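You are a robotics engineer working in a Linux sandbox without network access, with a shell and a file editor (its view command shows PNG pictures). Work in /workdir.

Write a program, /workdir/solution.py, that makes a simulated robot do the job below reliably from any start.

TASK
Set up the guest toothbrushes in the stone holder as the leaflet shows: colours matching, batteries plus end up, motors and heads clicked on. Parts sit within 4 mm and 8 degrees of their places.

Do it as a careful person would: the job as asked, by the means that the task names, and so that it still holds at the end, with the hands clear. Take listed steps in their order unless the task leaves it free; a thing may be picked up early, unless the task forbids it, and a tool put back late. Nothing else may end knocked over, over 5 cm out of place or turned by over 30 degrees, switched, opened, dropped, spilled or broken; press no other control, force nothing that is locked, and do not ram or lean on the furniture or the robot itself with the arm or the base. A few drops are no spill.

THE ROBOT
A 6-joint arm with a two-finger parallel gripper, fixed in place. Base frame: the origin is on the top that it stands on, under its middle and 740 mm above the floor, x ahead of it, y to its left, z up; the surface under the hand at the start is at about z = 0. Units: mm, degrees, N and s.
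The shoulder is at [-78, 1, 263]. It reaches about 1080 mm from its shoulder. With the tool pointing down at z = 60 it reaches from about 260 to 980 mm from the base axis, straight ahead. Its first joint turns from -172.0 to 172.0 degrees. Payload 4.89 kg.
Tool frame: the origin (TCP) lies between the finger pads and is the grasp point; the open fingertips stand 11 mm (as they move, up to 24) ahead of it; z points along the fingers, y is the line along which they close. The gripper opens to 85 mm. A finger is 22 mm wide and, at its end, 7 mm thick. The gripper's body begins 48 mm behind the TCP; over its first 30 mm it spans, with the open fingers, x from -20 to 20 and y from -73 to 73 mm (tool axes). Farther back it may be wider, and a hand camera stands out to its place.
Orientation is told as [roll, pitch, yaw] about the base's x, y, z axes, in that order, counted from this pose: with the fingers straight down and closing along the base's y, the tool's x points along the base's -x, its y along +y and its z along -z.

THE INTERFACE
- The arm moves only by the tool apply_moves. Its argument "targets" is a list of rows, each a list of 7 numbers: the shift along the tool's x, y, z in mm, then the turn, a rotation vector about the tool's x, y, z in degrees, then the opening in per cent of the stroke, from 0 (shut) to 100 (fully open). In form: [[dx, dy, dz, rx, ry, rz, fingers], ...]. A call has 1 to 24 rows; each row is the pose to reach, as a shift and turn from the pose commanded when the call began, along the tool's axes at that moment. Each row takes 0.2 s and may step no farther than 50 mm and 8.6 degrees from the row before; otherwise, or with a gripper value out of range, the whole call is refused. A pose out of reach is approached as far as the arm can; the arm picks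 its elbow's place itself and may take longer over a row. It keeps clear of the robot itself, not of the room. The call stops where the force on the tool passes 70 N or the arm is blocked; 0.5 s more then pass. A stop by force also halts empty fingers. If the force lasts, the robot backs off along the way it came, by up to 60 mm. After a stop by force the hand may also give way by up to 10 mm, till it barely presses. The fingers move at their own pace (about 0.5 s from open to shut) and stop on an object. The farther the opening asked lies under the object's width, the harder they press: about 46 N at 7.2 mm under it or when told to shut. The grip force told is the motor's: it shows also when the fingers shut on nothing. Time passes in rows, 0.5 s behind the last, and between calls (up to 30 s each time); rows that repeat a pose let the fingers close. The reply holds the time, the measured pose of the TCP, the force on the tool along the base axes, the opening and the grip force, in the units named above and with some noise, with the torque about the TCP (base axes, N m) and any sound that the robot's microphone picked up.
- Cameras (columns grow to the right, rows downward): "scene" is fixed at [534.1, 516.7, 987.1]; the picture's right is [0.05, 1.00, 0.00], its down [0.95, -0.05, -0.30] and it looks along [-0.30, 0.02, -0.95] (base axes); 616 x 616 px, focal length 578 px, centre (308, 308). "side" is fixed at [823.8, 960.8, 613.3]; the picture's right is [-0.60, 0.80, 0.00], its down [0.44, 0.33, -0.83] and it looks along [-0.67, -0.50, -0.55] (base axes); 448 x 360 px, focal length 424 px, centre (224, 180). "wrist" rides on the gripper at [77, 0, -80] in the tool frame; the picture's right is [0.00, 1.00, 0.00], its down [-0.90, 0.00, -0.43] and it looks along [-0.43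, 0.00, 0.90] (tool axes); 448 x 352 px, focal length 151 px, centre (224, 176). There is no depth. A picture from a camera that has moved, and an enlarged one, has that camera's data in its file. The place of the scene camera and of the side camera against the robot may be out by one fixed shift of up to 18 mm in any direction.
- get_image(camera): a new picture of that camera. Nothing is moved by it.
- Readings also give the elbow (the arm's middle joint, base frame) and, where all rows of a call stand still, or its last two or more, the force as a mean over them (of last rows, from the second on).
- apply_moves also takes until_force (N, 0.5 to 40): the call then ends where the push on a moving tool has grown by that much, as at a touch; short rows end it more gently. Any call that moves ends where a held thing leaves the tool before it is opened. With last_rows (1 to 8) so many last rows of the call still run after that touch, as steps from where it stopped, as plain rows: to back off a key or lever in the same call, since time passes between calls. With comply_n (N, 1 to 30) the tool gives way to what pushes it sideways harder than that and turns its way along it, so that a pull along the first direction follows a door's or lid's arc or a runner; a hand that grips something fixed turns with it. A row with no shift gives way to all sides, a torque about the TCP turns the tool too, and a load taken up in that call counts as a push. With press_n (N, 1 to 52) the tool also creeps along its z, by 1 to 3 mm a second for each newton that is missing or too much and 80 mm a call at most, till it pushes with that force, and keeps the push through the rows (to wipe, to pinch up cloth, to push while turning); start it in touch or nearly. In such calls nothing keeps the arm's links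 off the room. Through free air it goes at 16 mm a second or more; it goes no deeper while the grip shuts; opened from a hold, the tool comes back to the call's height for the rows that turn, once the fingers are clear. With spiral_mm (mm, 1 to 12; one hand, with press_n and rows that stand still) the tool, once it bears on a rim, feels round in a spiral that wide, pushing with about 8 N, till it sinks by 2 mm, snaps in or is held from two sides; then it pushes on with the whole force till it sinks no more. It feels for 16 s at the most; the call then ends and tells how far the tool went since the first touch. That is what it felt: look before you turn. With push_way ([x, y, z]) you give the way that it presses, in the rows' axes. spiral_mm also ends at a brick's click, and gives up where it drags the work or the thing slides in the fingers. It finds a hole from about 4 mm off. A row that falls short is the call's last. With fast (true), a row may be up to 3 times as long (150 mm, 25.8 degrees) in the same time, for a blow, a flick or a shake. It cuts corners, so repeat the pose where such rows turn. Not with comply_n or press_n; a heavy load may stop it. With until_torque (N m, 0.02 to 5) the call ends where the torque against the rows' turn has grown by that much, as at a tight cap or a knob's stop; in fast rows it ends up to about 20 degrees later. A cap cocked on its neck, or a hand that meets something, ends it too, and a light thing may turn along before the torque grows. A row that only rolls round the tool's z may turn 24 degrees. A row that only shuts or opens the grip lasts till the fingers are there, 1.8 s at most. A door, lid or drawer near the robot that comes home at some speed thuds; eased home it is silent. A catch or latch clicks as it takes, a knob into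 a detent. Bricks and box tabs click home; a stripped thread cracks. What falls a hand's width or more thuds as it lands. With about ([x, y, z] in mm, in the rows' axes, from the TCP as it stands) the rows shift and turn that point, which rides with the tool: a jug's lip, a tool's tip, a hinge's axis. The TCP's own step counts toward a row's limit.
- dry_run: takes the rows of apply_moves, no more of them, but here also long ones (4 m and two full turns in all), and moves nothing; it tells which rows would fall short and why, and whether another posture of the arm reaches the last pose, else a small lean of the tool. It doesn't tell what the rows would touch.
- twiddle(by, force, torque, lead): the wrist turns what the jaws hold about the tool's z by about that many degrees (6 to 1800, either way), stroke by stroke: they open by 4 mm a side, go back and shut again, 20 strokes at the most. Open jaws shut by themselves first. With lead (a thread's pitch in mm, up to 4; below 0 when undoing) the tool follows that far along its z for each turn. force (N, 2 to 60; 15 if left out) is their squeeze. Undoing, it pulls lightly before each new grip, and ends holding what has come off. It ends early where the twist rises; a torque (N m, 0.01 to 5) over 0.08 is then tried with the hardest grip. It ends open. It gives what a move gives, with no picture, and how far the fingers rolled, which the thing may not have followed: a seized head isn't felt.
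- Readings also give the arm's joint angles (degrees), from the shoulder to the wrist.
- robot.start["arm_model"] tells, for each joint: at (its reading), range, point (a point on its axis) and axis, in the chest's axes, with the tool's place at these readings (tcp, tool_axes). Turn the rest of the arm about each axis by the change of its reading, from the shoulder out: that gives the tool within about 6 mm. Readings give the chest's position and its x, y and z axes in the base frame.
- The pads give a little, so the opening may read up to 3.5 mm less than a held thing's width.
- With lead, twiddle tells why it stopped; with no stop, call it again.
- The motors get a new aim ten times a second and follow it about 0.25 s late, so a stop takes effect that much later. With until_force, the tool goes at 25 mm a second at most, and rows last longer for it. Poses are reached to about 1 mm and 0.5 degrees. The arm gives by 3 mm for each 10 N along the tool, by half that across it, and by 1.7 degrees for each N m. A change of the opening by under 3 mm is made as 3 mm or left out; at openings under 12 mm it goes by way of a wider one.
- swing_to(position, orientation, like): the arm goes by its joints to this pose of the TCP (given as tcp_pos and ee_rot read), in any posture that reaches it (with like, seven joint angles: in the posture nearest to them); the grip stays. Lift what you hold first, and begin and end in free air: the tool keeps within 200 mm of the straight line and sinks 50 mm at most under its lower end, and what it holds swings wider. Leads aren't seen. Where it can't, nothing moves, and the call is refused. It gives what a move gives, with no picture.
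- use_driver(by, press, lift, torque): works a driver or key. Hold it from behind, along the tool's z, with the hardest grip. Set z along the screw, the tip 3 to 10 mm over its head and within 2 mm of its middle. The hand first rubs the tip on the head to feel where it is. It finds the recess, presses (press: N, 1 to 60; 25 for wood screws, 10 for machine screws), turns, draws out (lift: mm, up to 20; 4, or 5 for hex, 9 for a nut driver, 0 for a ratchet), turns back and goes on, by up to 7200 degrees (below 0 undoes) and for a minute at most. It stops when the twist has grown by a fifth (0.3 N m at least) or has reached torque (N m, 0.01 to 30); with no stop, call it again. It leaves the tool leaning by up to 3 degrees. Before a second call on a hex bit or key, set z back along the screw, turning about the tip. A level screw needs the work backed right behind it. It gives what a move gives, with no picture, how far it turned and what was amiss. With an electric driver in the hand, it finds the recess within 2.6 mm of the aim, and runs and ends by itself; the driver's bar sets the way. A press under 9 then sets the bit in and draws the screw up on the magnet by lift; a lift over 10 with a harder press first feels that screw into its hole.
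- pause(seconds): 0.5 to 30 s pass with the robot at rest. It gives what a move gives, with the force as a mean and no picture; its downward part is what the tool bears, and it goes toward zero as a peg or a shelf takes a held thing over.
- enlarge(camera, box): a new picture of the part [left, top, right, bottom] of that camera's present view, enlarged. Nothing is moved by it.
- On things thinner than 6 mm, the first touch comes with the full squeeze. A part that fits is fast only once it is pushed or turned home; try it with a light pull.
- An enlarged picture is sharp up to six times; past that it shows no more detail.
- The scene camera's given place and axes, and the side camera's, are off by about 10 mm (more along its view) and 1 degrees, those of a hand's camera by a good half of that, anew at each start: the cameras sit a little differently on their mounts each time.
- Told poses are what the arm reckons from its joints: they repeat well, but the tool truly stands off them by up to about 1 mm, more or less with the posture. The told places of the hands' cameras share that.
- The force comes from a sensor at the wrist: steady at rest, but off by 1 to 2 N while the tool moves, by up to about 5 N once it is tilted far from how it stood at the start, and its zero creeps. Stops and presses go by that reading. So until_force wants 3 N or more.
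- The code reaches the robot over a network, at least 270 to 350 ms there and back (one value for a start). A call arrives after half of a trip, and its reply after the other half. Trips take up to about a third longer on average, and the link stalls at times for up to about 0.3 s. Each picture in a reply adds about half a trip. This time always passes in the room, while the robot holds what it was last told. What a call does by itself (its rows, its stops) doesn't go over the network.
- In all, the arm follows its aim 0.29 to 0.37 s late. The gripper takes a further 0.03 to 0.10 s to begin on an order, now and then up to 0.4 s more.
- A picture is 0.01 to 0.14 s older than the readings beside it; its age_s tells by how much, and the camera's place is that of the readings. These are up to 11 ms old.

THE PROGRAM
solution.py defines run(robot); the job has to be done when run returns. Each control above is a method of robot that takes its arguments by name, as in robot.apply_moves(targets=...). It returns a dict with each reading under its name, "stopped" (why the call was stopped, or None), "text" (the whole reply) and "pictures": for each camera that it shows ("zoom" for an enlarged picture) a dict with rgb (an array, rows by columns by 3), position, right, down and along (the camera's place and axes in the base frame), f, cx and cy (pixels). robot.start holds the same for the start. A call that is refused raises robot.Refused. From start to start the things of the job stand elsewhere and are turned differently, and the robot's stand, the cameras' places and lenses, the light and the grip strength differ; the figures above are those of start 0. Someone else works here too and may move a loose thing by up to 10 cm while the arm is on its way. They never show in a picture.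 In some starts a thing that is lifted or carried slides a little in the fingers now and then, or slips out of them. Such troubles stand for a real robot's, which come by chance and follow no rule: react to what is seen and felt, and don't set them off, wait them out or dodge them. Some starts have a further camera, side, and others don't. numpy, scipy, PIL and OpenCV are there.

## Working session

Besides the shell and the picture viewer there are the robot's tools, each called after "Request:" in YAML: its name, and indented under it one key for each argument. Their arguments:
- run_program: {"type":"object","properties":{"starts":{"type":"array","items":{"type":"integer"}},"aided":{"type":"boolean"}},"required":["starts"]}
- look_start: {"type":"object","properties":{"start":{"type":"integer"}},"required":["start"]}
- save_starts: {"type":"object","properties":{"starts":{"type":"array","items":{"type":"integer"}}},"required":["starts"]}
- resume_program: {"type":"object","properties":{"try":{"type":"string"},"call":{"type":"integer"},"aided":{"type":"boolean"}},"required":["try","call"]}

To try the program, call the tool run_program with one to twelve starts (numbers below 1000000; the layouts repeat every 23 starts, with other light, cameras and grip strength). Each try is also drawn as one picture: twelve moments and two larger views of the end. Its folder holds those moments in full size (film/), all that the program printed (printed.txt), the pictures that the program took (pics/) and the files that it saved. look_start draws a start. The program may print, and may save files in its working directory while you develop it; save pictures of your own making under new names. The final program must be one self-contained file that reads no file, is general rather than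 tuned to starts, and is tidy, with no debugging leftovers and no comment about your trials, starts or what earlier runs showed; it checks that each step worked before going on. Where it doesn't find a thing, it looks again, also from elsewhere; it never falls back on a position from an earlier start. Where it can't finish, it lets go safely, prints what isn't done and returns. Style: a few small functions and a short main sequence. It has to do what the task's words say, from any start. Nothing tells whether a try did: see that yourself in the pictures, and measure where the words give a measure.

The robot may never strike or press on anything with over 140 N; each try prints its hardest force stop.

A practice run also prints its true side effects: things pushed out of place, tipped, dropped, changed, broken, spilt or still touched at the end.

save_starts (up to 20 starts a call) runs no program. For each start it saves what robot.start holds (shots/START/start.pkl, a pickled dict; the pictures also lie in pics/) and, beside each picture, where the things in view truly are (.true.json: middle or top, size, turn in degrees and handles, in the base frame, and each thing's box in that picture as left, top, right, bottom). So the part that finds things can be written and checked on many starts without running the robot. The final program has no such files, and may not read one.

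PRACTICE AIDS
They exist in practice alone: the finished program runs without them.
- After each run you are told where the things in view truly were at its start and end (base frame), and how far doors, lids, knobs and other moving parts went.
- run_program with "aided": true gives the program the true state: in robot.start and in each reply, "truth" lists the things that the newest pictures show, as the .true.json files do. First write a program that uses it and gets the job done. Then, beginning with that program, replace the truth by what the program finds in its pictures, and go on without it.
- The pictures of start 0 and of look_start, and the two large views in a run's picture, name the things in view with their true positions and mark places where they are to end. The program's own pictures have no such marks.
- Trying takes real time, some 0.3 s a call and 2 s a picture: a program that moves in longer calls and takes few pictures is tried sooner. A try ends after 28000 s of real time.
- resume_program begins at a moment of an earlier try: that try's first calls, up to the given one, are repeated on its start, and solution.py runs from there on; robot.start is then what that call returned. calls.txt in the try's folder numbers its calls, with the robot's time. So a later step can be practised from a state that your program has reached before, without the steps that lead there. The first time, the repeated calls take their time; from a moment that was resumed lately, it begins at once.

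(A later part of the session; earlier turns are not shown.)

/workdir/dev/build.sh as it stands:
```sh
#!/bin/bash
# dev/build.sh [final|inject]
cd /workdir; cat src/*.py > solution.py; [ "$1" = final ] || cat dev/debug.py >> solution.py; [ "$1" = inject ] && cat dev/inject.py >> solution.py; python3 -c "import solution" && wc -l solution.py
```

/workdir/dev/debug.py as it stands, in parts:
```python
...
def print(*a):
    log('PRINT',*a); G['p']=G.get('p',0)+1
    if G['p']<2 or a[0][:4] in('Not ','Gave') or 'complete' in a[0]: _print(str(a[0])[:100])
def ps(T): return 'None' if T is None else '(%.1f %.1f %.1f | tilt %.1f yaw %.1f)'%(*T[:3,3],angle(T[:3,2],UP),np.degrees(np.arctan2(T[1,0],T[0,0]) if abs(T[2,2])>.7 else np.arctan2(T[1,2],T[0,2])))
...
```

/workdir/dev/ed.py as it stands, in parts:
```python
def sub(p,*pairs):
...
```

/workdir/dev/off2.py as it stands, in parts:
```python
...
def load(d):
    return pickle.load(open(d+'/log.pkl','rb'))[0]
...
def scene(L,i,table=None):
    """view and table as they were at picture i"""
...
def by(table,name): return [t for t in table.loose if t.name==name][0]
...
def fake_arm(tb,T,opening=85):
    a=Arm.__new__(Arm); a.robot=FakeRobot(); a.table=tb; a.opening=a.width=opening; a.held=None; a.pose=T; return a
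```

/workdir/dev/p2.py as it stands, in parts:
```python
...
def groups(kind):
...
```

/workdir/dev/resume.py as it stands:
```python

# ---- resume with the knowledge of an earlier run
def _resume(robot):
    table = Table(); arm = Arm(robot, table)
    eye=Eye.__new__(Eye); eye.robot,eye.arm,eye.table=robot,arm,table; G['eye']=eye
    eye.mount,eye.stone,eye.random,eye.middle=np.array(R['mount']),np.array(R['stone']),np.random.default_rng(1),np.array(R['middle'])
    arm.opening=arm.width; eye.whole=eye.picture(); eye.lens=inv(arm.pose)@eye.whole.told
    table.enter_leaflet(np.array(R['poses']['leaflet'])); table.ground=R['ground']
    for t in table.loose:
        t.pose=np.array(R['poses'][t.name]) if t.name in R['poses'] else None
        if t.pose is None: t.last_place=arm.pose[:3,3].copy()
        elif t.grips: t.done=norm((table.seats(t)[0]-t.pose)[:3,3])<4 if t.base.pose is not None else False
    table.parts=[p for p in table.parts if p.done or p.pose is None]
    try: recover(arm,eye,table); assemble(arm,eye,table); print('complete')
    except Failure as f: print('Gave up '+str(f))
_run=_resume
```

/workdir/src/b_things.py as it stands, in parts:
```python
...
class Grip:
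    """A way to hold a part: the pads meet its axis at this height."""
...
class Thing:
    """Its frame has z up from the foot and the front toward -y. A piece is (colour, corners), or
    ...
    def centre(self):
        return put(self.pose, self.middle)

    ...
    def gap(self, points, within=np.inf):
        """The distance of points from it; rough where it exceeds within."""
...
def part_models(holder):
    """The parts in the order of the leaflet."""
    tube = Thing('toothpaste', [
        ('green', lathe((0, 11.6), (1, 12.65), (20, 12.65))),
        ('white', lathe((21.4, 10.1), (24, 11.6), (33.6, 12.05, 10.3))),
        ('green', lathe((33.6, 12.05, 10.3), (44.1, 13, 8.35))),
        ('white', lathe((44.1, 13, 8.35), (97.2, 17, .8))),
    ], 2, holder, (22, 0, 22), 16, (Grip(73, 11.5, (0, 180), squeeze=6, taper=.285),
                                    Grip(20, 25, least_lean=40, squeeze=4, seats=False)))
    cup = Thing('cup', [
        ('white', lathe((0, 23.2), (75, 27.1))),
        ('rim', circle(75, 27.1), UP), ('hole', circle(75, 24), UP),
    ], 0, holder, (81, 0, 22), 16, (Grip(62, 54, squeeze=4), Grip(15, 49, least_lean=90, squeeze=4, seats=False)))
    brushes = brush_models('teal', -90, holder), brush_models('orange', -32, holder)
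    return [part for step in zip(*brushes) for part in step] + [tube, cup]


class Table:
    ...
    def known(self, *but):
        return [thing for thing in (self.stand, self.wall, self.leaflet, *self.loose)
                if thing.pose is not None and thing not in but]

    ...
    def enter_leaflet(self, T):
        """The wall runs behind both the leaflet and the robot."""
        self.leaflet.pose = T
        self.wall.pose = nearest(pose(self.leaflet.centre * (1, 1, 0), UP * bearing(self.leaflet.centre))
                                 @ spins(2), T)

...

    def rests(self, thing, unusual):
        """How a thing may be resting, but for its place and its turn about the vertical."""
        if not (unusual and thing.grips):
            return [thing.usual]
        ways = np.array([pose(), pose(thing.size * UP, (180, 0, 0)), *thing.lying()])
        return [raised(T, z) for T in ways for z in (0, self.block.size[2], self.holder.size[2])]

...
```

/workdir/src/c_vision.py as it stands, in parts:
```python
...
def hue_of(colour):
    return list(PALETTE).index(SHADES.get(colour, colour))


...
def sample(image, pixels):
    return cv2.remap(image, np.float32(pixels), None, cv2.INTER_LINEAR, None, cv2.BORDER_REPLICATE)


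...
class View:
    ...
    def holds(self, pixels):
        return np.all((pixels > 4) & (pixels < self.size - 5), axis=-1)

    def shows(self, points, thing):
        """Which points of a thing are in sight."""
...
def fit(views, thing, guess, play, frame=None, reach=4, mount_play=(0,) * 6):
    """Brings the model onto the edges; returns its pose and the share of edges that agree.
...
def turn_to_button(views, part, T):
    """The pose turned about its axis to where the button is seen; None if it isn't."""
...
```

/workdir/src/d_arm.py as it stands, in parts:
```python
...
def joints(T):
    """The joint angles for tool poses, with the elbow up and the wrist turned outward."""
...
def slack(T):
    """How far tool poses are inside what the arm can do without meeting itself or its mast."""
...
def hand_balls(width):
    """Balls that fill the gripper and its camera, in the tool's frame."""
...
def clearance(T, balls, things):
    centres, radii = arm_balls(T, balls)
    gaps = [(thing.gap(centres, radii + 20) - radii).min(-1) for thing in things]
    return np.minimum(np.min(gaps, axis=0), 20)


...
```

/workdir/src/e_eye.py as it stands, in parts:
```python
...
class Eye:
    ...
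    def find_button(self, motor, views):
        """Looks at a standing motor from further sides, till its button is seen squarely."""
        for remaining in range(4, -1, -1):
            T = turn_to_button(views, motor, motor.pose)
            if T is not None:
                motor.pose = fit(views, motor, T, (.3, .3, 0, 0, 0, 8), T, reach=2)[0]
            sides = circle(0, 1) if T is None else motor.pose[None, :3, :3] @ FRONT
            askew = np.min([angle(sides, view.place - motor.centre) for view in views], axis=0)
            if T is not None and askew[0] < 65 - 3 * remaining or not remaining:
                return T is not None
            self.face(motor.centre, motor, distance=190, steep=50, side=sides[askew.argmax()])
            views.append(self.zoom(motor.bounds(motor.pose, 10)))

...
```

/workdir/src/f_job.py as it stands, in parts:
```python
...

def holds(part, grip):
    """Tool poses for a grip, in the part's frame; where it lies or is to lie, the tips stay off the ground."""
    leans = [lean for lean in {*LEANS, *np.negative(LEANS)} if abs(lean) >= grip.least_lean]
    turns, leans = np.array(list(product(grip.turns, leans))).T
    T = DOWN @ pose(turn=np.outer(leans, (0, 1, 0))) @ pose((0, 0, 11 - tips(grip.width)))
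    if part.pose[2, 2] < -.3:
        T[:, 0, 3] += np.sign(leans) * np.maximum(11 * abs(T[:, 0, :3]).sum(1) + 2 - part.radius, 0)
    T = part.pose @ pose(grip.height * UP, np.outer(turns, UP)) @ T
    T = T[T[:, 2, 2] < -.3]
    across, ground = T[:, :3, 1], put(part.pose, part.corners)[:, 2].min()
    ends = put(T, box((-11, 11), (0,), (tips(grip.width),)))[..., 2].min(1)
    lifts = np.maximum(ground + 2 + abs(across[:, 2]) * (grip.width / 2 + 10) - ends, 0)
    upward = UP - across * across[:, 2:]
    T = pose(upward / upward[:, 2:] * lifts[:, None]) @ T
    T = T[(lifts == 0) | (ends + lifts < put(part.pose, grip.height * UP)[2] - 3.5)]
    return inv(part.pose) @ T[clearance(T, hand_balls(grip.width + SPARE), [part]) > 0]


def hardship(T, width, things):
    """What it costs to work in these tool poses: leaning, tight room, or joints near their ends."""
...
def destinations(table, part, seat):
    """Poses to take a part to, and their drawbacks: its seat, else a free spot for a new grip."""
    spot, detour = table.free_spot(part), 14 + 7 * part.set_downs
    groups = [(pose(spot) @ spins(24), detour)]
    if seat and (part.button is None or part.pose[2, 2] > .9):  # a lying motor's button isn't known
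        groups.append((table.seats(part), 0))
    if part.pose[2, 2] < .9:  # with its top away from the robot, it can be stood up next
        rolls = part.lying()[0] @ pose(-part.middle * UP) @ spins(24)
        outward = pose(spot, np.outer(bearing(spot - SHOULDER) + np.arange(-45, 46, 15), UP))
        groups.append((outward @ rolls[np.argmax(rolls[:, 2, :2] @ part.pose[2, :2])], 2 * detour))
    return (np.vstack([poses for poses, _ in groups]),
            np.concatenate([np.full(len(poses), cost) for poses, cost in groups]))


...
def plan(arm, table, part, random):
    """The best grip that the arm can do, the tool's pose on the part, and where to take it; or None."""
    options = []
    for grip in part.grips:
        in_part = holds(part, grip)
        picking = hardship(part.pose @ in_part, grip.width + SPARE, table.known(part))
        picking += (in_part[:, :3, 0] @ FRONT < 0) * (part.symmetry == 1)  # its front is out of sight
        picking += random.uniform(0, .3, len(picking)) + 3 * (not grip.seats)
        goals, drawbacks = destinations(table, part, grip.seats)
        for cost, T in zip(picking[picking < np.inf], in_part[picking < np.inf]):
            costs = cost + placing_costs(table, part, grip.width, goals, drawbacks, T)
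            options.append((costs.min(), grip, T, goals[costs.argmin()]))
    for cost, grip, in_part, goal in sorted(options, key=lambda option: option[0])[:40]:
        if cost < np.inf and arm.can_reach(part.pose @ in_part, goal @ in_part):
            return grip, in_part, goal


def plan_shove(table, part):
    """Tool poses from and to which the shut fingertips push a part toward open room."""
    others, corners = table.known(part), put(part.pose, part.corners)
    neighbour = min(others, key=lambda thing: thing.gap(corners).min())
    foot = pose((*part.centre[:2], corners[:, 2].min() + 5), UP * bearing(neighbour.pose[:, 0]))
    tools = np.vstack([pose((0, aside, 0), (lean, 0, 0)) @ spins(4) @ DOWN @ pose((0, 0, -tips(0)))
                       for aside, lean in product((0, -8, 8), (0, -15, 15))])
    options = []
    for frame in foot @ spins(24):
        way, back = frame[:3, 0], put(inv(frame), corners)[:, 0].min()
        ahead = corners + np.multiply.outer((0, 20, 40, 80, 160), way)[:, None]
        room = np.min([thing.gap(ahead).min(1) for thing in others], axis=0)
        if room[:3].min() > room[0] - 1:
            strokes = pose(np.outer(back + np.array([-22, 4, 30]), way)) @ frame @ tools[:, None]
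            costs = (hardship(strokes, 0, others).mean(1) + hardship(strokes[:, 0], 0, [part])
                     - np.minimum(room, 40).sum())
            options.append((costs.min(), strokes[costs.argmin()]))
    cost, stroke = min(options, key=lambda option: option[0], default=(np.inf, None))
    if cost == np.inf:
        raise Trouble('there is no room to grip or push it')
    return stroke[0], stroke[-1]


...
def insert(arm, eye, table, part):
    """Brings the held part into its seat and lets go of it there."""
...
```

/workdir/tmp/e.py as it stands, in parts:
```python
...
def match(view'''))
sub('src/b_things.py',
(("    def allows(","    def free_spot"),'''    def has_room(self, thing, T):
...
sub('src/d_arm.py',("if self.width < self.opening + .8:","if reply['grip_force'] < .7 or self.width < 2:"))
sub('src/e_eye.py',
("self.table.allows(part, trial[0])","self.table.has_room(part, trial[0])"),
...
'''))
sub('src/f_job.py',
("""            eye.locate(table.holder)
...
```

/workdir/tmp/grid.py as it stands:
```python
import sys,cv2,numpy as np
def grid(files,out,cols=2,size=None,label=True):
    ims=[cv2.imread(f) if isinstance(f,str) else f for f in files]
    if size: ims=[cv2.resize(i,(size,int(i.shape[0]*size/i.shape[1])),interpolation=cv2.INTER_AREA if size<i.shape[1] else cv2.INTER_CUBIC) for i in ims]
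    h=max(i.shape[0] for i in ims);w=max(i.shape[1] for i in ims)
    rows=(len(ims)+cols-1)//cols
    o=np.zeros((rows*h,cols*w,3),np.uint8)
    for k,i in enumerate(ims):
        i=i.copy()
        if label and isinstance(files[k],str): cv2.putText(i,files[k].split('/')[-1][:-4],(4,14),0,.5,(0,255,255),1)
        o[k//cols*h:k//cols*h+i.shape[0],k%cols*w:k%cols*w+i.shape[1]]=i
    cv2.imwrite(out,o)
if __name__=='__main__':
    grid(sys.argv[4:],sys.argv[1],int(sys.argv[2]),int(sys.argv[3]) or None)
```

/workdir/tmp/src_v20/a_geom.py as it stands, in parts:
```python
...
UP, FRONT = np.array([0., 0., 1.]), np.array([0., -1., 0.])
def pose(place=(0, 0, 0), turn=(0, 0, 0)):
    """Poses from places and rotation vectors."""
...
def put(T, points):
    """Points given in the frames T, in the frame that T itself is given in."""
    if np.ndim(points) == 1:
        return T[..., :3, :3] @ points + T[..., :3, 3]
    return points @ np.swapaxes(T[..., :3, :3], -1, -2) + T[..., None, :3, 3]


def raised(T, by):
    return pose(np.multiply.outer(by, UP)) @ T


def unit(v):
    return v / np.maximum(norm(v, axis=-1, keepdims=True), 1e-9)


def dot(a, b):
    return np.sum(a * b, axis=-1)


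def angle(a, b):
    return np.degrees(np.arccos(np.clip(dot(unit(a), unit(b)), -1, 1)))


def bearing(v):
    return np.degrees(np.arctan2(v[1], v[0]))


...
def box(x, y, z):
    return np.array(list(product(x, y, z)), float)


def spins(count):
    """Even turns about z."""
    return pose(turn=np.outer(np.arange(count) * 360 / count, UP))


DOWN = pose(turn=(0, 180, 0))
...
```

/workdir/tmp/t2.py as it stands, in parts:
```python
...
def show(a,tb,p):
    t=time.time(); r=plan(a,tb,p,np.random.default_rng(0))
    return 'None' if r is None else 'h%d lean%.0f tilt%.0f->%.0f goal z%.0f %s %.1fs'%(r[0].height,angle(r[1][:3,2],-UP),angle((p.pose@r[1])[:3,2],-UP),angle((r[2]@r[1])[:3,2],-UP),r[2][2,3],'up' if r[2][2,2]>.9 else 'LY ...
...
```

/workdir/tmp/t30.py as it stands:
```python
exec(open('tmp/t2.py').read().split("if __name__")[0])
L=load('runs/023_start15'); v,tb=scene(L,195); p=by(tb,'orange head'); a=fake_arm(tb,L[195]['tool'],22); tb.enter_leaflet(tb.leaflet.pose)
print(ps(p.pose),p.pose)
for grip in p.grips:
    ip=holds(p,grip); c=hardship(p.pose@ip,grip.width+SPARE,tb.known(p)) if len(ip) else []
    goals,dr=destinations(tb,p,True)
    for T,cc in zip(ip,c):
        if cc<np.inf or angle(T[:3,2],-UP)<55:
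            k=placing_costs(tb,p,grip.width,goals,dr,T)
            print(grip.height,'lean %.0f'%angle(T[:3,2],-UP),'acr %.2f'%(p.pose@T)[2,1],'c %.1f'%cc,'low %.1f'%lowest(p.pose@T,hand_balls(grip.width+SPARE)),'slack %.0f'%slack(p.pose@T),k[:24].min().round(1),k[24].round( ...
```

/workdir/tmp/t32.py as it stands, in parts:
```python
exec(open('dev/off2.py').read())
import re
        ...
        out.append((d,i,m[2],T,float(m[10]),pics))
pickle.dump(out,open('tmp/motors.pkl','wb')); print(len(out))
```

View /workdir/tmp/a.png

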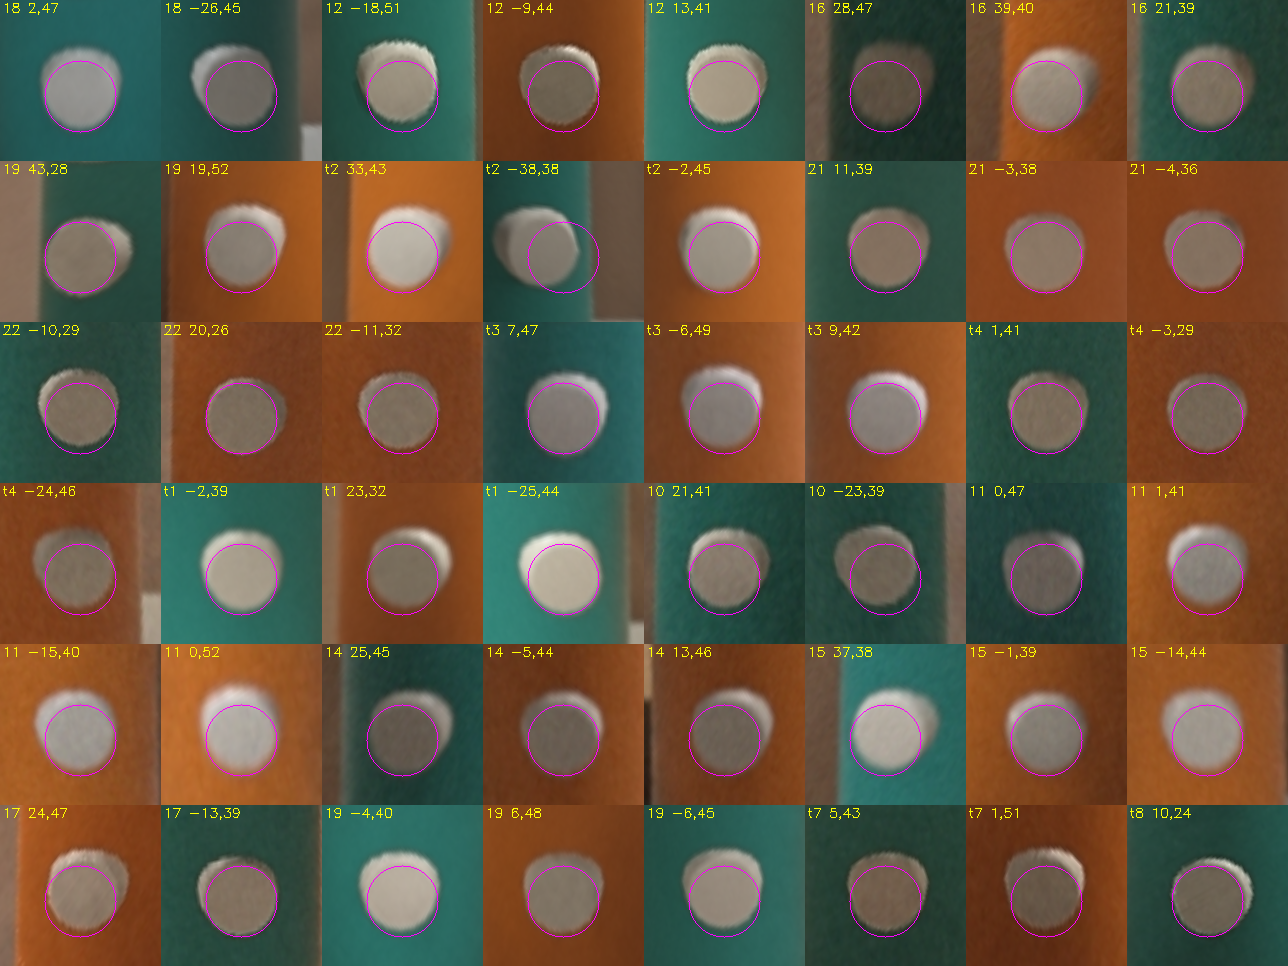

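```bash
cd /workdir && cat > tmp/t34.py <<'E'
exec(open('dev/off2.py').read())
from multiprocessing import Pool
D=pickle.load(open('tmp/motors.pkl','rb'))
def centroid(views, part, T, zs=(-2,2,-9,8)):
    options = T @ spins(120)
    spots = part.button + box((-2.5, 0, 2.5), (0,), zs)
    scores = np.zeros(len(options))
    for view in views:
        pixels, places = view.pixels(put(options, spots)), put(options, part.button)
        white, body = (sample(view.hues[hue_of(colour)], pixels).reshape(-1, 3, 4)
                       for colour in ('white', part.pieces[0][0]))
        facing = dot(options[:, :3, :3] @ FRONT, unit(view.place - places)) * view.shows(places, part)
        scores += white[..., :2].mean((1, 2)) * body[..., 2:].mean((1, 2)) * facing * (facing > .25)
    w=np.maximum(scores-scores.max()/2,0)
    return pose(T[:3,3],UP*bearing(w@options[:,:3,0]))
def one(x):
    d,i,name,T,yaw,pics=x
    vs=[];tb=None
    for k in range(len(pics)):
        v,tb=scene(pics,k,tb); vs.append(v)
    p=by(tb,name); p.pose=T
    e=lambda T:(bearing(T[:,0])-yaw+180)%360-180
    T0=turn_to_button(vs,p,T)
    if T0 is None: return [np.nan]*8
    best=min(vs,key=lambda v:angle(T0[:3,:3]@FRONT,v.place-p.centre))
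    Tc=centroid(vs,p,T); Tc=T@pose(turn=UP*(bearing(Tc[:,0])-bearing(T[:,0])))
    B=Thing('b',[p.pieces[1][:2]]); 
    best.things=[t for t in best.things if t is not p]
    Tb=fit([best],B,T0,(0,0,2,0,0,20),T0,reach=3)[0]
    return [e(T),e(T0),e(Tc),e(fit(vs,p,T0,(.3,.3,0,0,0,8),T0,reach=2)[0]),e(fit([best],p,T0,(.5,.5,1.5,0,0,8),T0,reach=2)[0]),e(fit([best],p,Tc,(.5,.5,1.5,0,0,20),Tc,reach=3)[0]),e(centroid([best],p,T)),e(Tb)]
with Pool(8) as P: R=np.array(P.map(one,D))
print(np.sqrt(np.nanmean(R**2,0)),np.nanmedian(abs(R),0),np.nanmax(abs(R),0))
for x,r in zip(D,R):
    if not abs(r).max()<5.5: print(x[0],x[1],x[2],int(x[3][2,3]),len(x[5]),r)
E
nproc; OMP_NUM_THREADS=1 python3 tmp/t34.py
```

```text
2
[2.28 4.52 4.08 2.15 1.71 1.26 4.08 1.82] [1.06 1.27 2.12 1.42 1.1  1.05 2.14 1.04] [ 9.85 14.57 13.4  12.86 11.47  2.98 13.4   9.94]
runs/019_start18 116 orange motor 0 2 [-0.89  4.11  5.67  1.62  2.56 -0.46  5.67  1.98]
runs/020_start12 131 teal motor 0 2 [ 1.06 -8.94 -2.53 -2.47 -1.66 -1.22 -2.53 -0.79]
runs/020_start12 139 teal motor 66 2 [0.7  5.7  4.66 1.93 1.7  1.47 4.66 2.09]
runs/020_start19 159 teal motor 66 2 [-2.83 -7.83 -8.94 -3.43 -2.35 -2.23 -8.94 -2.81]
runs/020_start2 110 teal motor 0 2 [1.87 6.87 6.24 2.69 1.94 1.6  6.24 2.37]
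runs/020_start2 189 teal motor 66 2 [ -9.57 -14.57 -13.4   -4.67  -2.99  -2.48 -13.4   -9.94]
runs/020_start2 196 teal motor 66 2 [-5.43 -5.43 -5.56 -5.56 -0.13  0.06 -5.56 -4.82]
runs/020_start21 84 teal motor 0 2 [-1.37 -6.37 -3.53 -1.23 -1.57 -1.27 -3.53 -1.53]
runs/020_start21 102 orange motor 0 2 [-2.31 -7.31 -4.01 -1.98 -2.21 -1.63 -4.01 -1.64]
runs/020_start22 116 orange motor 0 2 [-1.3  -6.3  -2.06 -1.92 -1.14 -0.52 -2.06 -0.47]
runs/020_start3 121 teal motor 66 2 [0.72 5.72 1.61 1.4  1.22 0.91 1.61 1.21]
runs/020_start3 138 orange motor 66 2 [-1.72 -6.72 -1.12 -1.76 -1.24 -0.56 -1.12 -1.26]
runs/020_start4 99 orange motor 0 2 [2.25 7.25 5.34 1.78 2.02 1.74 5.34 1.94]
runs/020_start4 152 teal motor 65 2 [-0.72 -5.72 -6.16 -1.33 -1.22 -1.05 -6.16 -0.93]
runs/020_start4 155 orange motor 65 2 [-2.29 -7.29 -4.43 -1.66 -1.58 -1.2  -4.37 -1.79]
runs/023_start1 137 orange motor 0 2 [ 6.49 11.49 12.77  3.67  2.89  2.55 12.77  3.86]
runs/023_start1 145 orange motor 0 2 [4.13 9.13 5.22 3.23 1.61 1.24 5.22 2.37]
runs/023_start1 272 orange motor 66 2 [2.73 7.73 8.19 2.95 1.92 2.23 8.19 3.45]
runs/023_start10 119 orange motor 0 2 [-2.52 -7.52 -5.08 -2.04 -1.82 -1.35 -5.08 -2.18]
runs/023_start11 150 orange motor 0 2 [-2.46 -7.46 -3.8  -2.89 -0.98 -0.08  0.3  -0.07]
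runs/023_start14 113 teal motor 0 2 [2.1  7.1  9.63 1.89 1.58 1.31 9.63 1.88]
runs/023_start14 122 teal motor 66 2 [2.13 2.13 5.97 2.08 2.22 2.21 4.03 1.96]
runs/023_start14 140 orange motor 0 2 [3.39 8.39 9.96 2.8  3.02 2.79 9.96 2.84]
runs/023_start15 128 orange motor 0 2 [-2.72 -7.72 -4.04 -1.99 -1.46 -0.82 -4.04 -2.28]
runs/023_start15 292 teal motor 65 2 [ 3.41 13.41  7.08 12.86 11.47  1.28  7.08  2.45]
runs/023_start15 298 teal motor 66 2 [3.95 8.95 4.89 2.69 2.59 1.9  4.89 2.41]
runs/023_start17 102 teal motor 66 2 [ -9.85  -9.85 -13.24  -3.85  -1.67  -1.4  -13.24  -1.65]
runs/023_start17 140 orange motor 0 2 [2.8  7.8  4.1  2.63 2.32 1.07 4.1  1.77]
runs/023_start19 200 orange motor 65 2 [ -4.6   -9.6  -10.68  -4.17  -2.76  -2.6  -10.68  -4.17]
runs/023_start19 273 orange motor 65 2 [-1.64 -6.64 -3.23 -1.84 -1.79 -1.79 -3.23 -0.8 ]
runs/023_start7 96 teal motor 66 2 [1.93 6.93 5.39 2.41 2.2  2.02 5.39 1.57]
runs/023_start7 115 orange motor 66 2 [-2.22 -7.22 -4.95 -1.98 -1.61 -1.18 -4.95 -1.65]
runs/023_start7 528 teal motor 66 2 [1.38 6.38 6.25 1.23 1.88 1.61 6.25 1.58]
runs/023_start8 190 teal motor 65 2 [-2.59  7.41  1.12  2.57  1.28  0.9   1.12 -0.25]
runs/023_start8 222 orange motor 0 2 [ 0.41  5.41  6.14  1.06  1.52  1.5   6.14 -0.63]
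runs/023_start8 341 teal motor 66 2 [-7.39 -7.39 -5.19 -0.74 -0.28  0.21 -5.19 -1.57]
runs/023_start9 148 orange motor 0 2 [-6.7  -6.7  -4.43 -2.58 -1.67 -1.41 -4.43 -3.72]
runs/023_start9 167 orange motor 0 2 [-1.53 -6.53 -5.32 -2.96 -1.43  1.86 -5.32 -1.92]
```

```bash
cd /workdir && python3 - <<'E'
s=open('tmp/t34.py').read()
i=s.index("    return [e(T),e(T0)"); j=s.index("with Pool")
s=s[:i]+"""    f=lambda T,vs=[best],r=3,play=(.5,.5,1.5,0,0,20):fit(vs,p,T,play,T,reach=r)[0]
    return [e(f(Tc)),e(f(T0)),e(f(f(T0))),e(f(T0,vs)),e(f(f(T0,vs),vs)),e(f(T0,r=4)),e(f(T0,r=5,play=(.5,.5,1.5,0,0,30))),e(f(f(T0,r=5),r=3))]
"""+s[j:].replace('<5.5','<3.5')
open('tmp/t35.py','w').write(s.replace('Pool(8)','Pool(2)'))
E
OMP_NUM_THREADS=1 python3 tmp/t35.py
```

```text
[1.26 1.23 1.21 1.46 1.42 1.22 1.19 1.2 ] [1.05 0.97 0.98 1.09 1.   0.95 0.94 0.96] [2.98 3.11 2.92 5.72 5.88 2.9  2.98 2.9 ]
runs/020_start2 196 teal motor 66 2 [ 0.06  0.22  0.2  -5.72 -5.88  0.23  0.04  0.18]
```

```bash
cd /workdir && cat >> tmp/t30.py <<'E'
print('----')
grip=p.grips[1]; ip=holds(p,grip)
for T in ip:
    if angle(T[:3,2],-UP)<55:
        W=p.pose@T; print(joints(W),[(t.name,clearance(W,hand_balls(25),[t]).round(1)) for t in tb.known(p) if clearance(W,hand_balls(25),[t])<20],slack(raised(W,150)))
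        for g in goals[25:]: print('  ',ps(g),hardship((g@T)[None],25,tb.known(p)))
E
python3 tmp/t30.py | sed -n '/----/,$p'
```

```text
----
[55.49 49.71 83.98 92.47 72.52 18.52] [('holder', np.float64(15.0)), ('orange motor', np.float64(-9.8)), ('teal head', np.float64(19.0))] 52.516327067810025
   (168.3 541.0 7.1 | tilt 90.0 yaw 31.0) [10.31]
   (174.3 533.4 7.1 | tilt 90.0 yaw 46.0) [6.2]
   (182.0 527.7 7.1 | tilt 90.0 yaw 61.0) [6.29]
   (191.0 524.1 7.1 | tilt 90.0 yaw 76.0) [6.21]
   (200.6 523.0 7.1 | tilt 90.0 yaw 91.0) [6.09]
   (210.2 524.4 7.1 | tilt 90.0 yaw 106.0) [6.1]
   (219.0 528.3 7.1 | tilt 90.0 yaw 121.0) [7.58]
[  55.49   49.71   83.98   92.47   72.52 -161.48] [('holder', np.float64(-24.0)), ('orange motor', np.float64(-9.8)), ('teal head', np.float64(19.0))] 10.523909452454944
   (168.3 541.0 7.1 | tilt 90.0 yaw 31.0) [inf]
   (174.3 533.4 7.1 | tilt 90.0 yaw 46.0) [inf]
   (182.0 527.7 7.1 | tilt 90.0 yaw 61.0) [inf]
   (191.0 524.1 7.1 | tilt 90.0 yaw 76.0) [inf]
   (200.6 523.0 7.1 | tilt 90.0 yaw 91.0) [inf]
   (210.2 524.4 7.1 | tilt 90.0 yaw 106.0) [13.48]
   (219.0 528.3 7.1 | tilt 90.0 yaw 121.0) [13.32]
```

```bash
cd /workdir && cp -r src tmp/src_v23 && cat dev/ed.py && python3 - <<'E'
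import sys; sys.path.insert(0,'dev')
from ed import sub
sub('src/f_job.py',
('''def holds(part, grip):
    """Tool poses for a grip, in the part's frame; where it lies or is to lie, the tips stay off the ground."""
''','''def holds(table, part, grip):
    """Tool poses for a grip, in the part's frame, that keep the fingertips off the ground."""
'''),
("across, ground = T[:, :3, 1], put(part.pose, part.corners)[:, 2].min()","across, ground = T[:, :3, 1], table.top_under(part)"),
("in_part = holds(part, grip)","in_part = holds(table, part, grip)"),
("""        groups.append((outward @ rolls[np.argmax(rolls[:, 2, :2] @ part.pose[2, :2])], 2 * detour))
""","""        next_grip = hardship(outward @ pose(25 * UP, (0, 45, 0)) @ DOWN, 40, table.known(part))
        groups.append((outward @ rolls[np.argmax(rolls[:, 2, :2] @ part.pose[2, :2])],
                       2 * detour + np.minimum(next_grip, 30) - 7))
"""),
("foot = pose((*part.centre[:2], corners[:, 2].min() + 5)","foot = pose((*part.centre[:2], table.top_under(part) + 5)"),
)
sub('src/b_things.py',
('''    def rests(self, thing, unusual):''','''    def top_under(self, part):
        """The height of what bears a part; the holder's pockets don't count."""
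        on_holder = self.holder.gap(part.centre[None] * (1, 1, 0) + UP)[0] < 0
        return max(put(part.pose, part.corners)[:, 2].min(), on_holder * self.holder.size[2])

    def rests(self, thing, unusual):'''),
("""Grip(20, 25, least_lean=40, squeeze=4, seats=False)))""","""Grip(20, 25, least_lean=40, squeeze=4, seats=False),
                                    Grip(55, 27.5, (90, 270), least_lean=75, squeeze=4, seats=False)))"""))
sub('src/e_eye.py',
("""                motor.pose = fit(views, motor, T, (.3, .3, 0, 0, 0, 8), T, reach=2)[0]
""","""                best = min(views, key=lambda view: angle(T[:3, :3] @ FRONT, view.place - motor.centre))
                motor.pose[:3, :3] = fit([best], motor, T, (.5, .5, 1.5, 0, 0, 25), T)[0][:3, :3]
"""))
E
cat > tmp/t36.py <<'E'
exec(open('tmp/t2.py').read().split("if __name__")[0])
for d,i,n in (('023_start15',188,'orange head'),('023_start15',195,'orange head'),('023_start15',237,'orange head'),('023_start7',146,'toothpaste'),('023_start7',151,'toothpaste')):
    L=load('runs/'+d); v,tb=scene(L,i); p=by(tb,n); a=fake_arm(tb,L[i]['tool'],22); tb.enter_leaflet(tb.leaflet.pose)
    r=plan(a,tb,p,np.random.default_rng(0))
    print(ps(p.pose),show(a,tb,p),r and ps(r[2]))
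E
python3 tmp/t36.py
```

```text
def sub(p,*pairs):
    p='/workdir/'+p; s=open(p).read()
    for a,b in pairs:
        if isinstance(a,tuple):
            i=s.index(a[0]); j=s.index(a[1],i) if a[1] else len(s); s=s[:i]+b+s[j:]
        else:
            assert s.count(a)==1,(p,a,s.count(a)); s=s.replace(a,b)
    open(p,'w').write(s)
(192.3 766.5 9.1 | tilt 94.1 yaw -0.3) h17 lean90 tilt4->0 goal z7 LYING 0.2s (210.2 524.4 7.1 | tilt 90.0 yaw 106.0)
(167.5 541.3 8.7 | tilt 94.2 yaw 30.3) h17 lean90 tilt4->0 goal z7 LYING 0.2s (210.2 524.4 7.1 | tilt 90.0 yaw 106.0)
(175.4 529.4 8.2 | tilt 96.1 yaw 33.1) h17 lean90 tilt7->0 goal z7 LYING 0.2s (209.9 504.3 7.1 | tilt 90.0 yaw 105.5)
(216.1 651.5 46.1 | tilt 89.3 yaw 173.6) h20 lean50 tilt39->50 goal z0 up 0.3s (120.0 520.0 0.0 | tilt 0.0 yaw -90.0)
(210.8 630.9 34.2 | tilt 75.7 yaw 134.0) h55 lean90 tilt14->0 goal z13 LYING 0.2s (150.2 481.9 12.6 | tilt 90.0 yaw 128.4)
```

```bash
cd /workdir && cat dev/mkresume.py; sed -n '578,596p' runs/023_start7/calls.txt | cut -c1-120
```

```text
# RUN PIC: solution that resumes with the state at that picture (the first after a slip)
import sys,pickle,os,numpy as np
L=pickle.load(open(sys.argv[1]+'/log.pkl','rb'))[0]; i=int(sys.argv[2]); l=L[i]
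g=sorted({tuple(np.round(T[:2,3],-1).tolist()) for m in L[:i+1] if not m['held'] for n,T in m['poses'].items() if 'leaflet' not in n and 'foot' not in n})
R=dict(mount=l['mount'].tolist(),stone=l['stone'].tolist(),middle=[*np.mean([m['tool'][:2,3] for m in L[:9] if m['f']<160],0).tolist(),0],poses={k:v.tolist() for k,v in l['poses'].items()},ground=g)
os.system('dev/build.sh'); open('solution.py','a').write('R=%r\n'%R+open('dev/resume.py').read())
578 891.1 s apply_moves
579 891.4 s enlarge
580 892.3 s enlarge
581 894.4 s apply_moves
582 895.6 s apply_moves
583 900.1 s apply_moves
584 901.2 s apply_moves
585 904.2 s apply_moves
586 907.7 s apply_moves
587 909.0 s apply_moves
588 910.6 s apply_moves
589 912.7 s apply_moves
590 913.8 s apply_moves
591 915.0 s apply_moves
592 915.2 s enlarge
593 916.4 s enlarge
594 919.8 s apply_moves
595 920.9 s apply_moves
596 922.0 s apply_moves
```

```bash
cd /workdir && cat dev/resume.py; python3 dev/mkresume.py runs/023_start7 147
```

```text
# ---- resume with the knowledge of an earlier run
def _resume(robot):
    table = Table(); arm = Arm(robot, table)
    eye=Eye.__new__(Eye); eye.robot,eye.arm,eye.table=robot,arm,table; G['eye']=eye
    eye.mount,eye.stone,eye.random,eye.middle=np.array(R['mount']),np.array(R['stone']),np.random.default_rng(1),np.array(R['middle'])
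    arm.opening=arm.width; eye.whole=eye.picture(); eye.lens=inv(arm.pose)@eye.whole.told
    table.enter_leaflet(np.array(R['poses']['leaflet'])); table.ground=R['ground']
    for t in table.loose:
        t.pose=np.array(R['poses'][t.name]) if t.name in R['poses'] else None
        if t.pose is None: t.last_place=arm.pose[:3,3].copy()
        elif t.grips: t.done=norm((table.seats(t)[0]-t.pose)[:3,3])<4 if t.base.pose is not None else False
    table.parts=[p for p in table.parts if p.done or p.pose is None]
    try: recover(arm,eye,table); assemble(arm,eye,table); print('complete')
    except Failure as f: print('Gave up '+str(f))
_run=_resume
1484 solution.py
```

Request:
resume_program:
  try: "023_start7"
  call: 589
  aided: true

```text
start 7: the program ran to its end; ended at 1076 s after 110 calls; force stops 0; side effects: none; picture: runs/024_start7/film.png
truly, at the start (base frame, mm): stone holder middle [275.0, 644.0, 19.0], turned 178.0 degrees; brush handle middle [113.0, 322.0, 34.0], turned 6.0 degrees; battery middle [347.0, 752.0, 25.0], turned -1.0 degrees; brush handle middle [48.0, 436.0, 34.0], turned -46.0 degrees; battery middle [109.0, 478.0, 25.0], turned 7.0 degrees; travel toothpaste middle [84.0, 643.0, 49.0], turned 98.0 degrees; rinsing cup middle [33.0, 753.0, 38.0], turned -75.0 degrees; brush motor middle [388.0, 317.0, 14.0], turned 136.0 degrees; brush head middle [147.0, 836.0, 58.0], turned 81.0 degrees; brush motor middle [230.0, 378.0, 14.0], turned 156.0 degrees; brush head middle [154.0, 882.0, 58.0], turned 81.0 degrees
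truly, at the end (base frame, mm): stone holder middle [275.0, 644.0, 19.0], turned 178.0 degrees; brush handle middle [365.0, 642.0, 42.0], turned 63.0 degrees; battery middle [307.0, 644.0, 63.0], turned 17.0 degrees; brush handle middle [307.0, 644.0, 42.0], turned -15.0 degrees; battery middle [366.0, 642.0, 63.0], turned 6.0 degrees; travel toothpaste middle [253.0, 644.0, 71.0], turned -2.0 degrees; rinsing cup middle [33.0, 753.0, 38.0], turned -75.0 degrees; brush motor middle [365.0, 642.0, 111.0], turned 177.0 degrees; brush head middle [366.0, 644.0, 178.0], turned 178.0 degrees; brush motor middle [307.0, 644.0, 111.0], turned 178.0 degrees; brush head middle [307.0, 646.0, 178.0], turned 178.0 degrees; peg block middle [142.0, 814.0, 16.0], turned 81.0 degrees
complete
```

```bash
cd /workdir; dev/build.sh; df -h . | tail -1
```

```text
1484 solution.py
/dev/vda        252G  6.1G   76G   8% /
```

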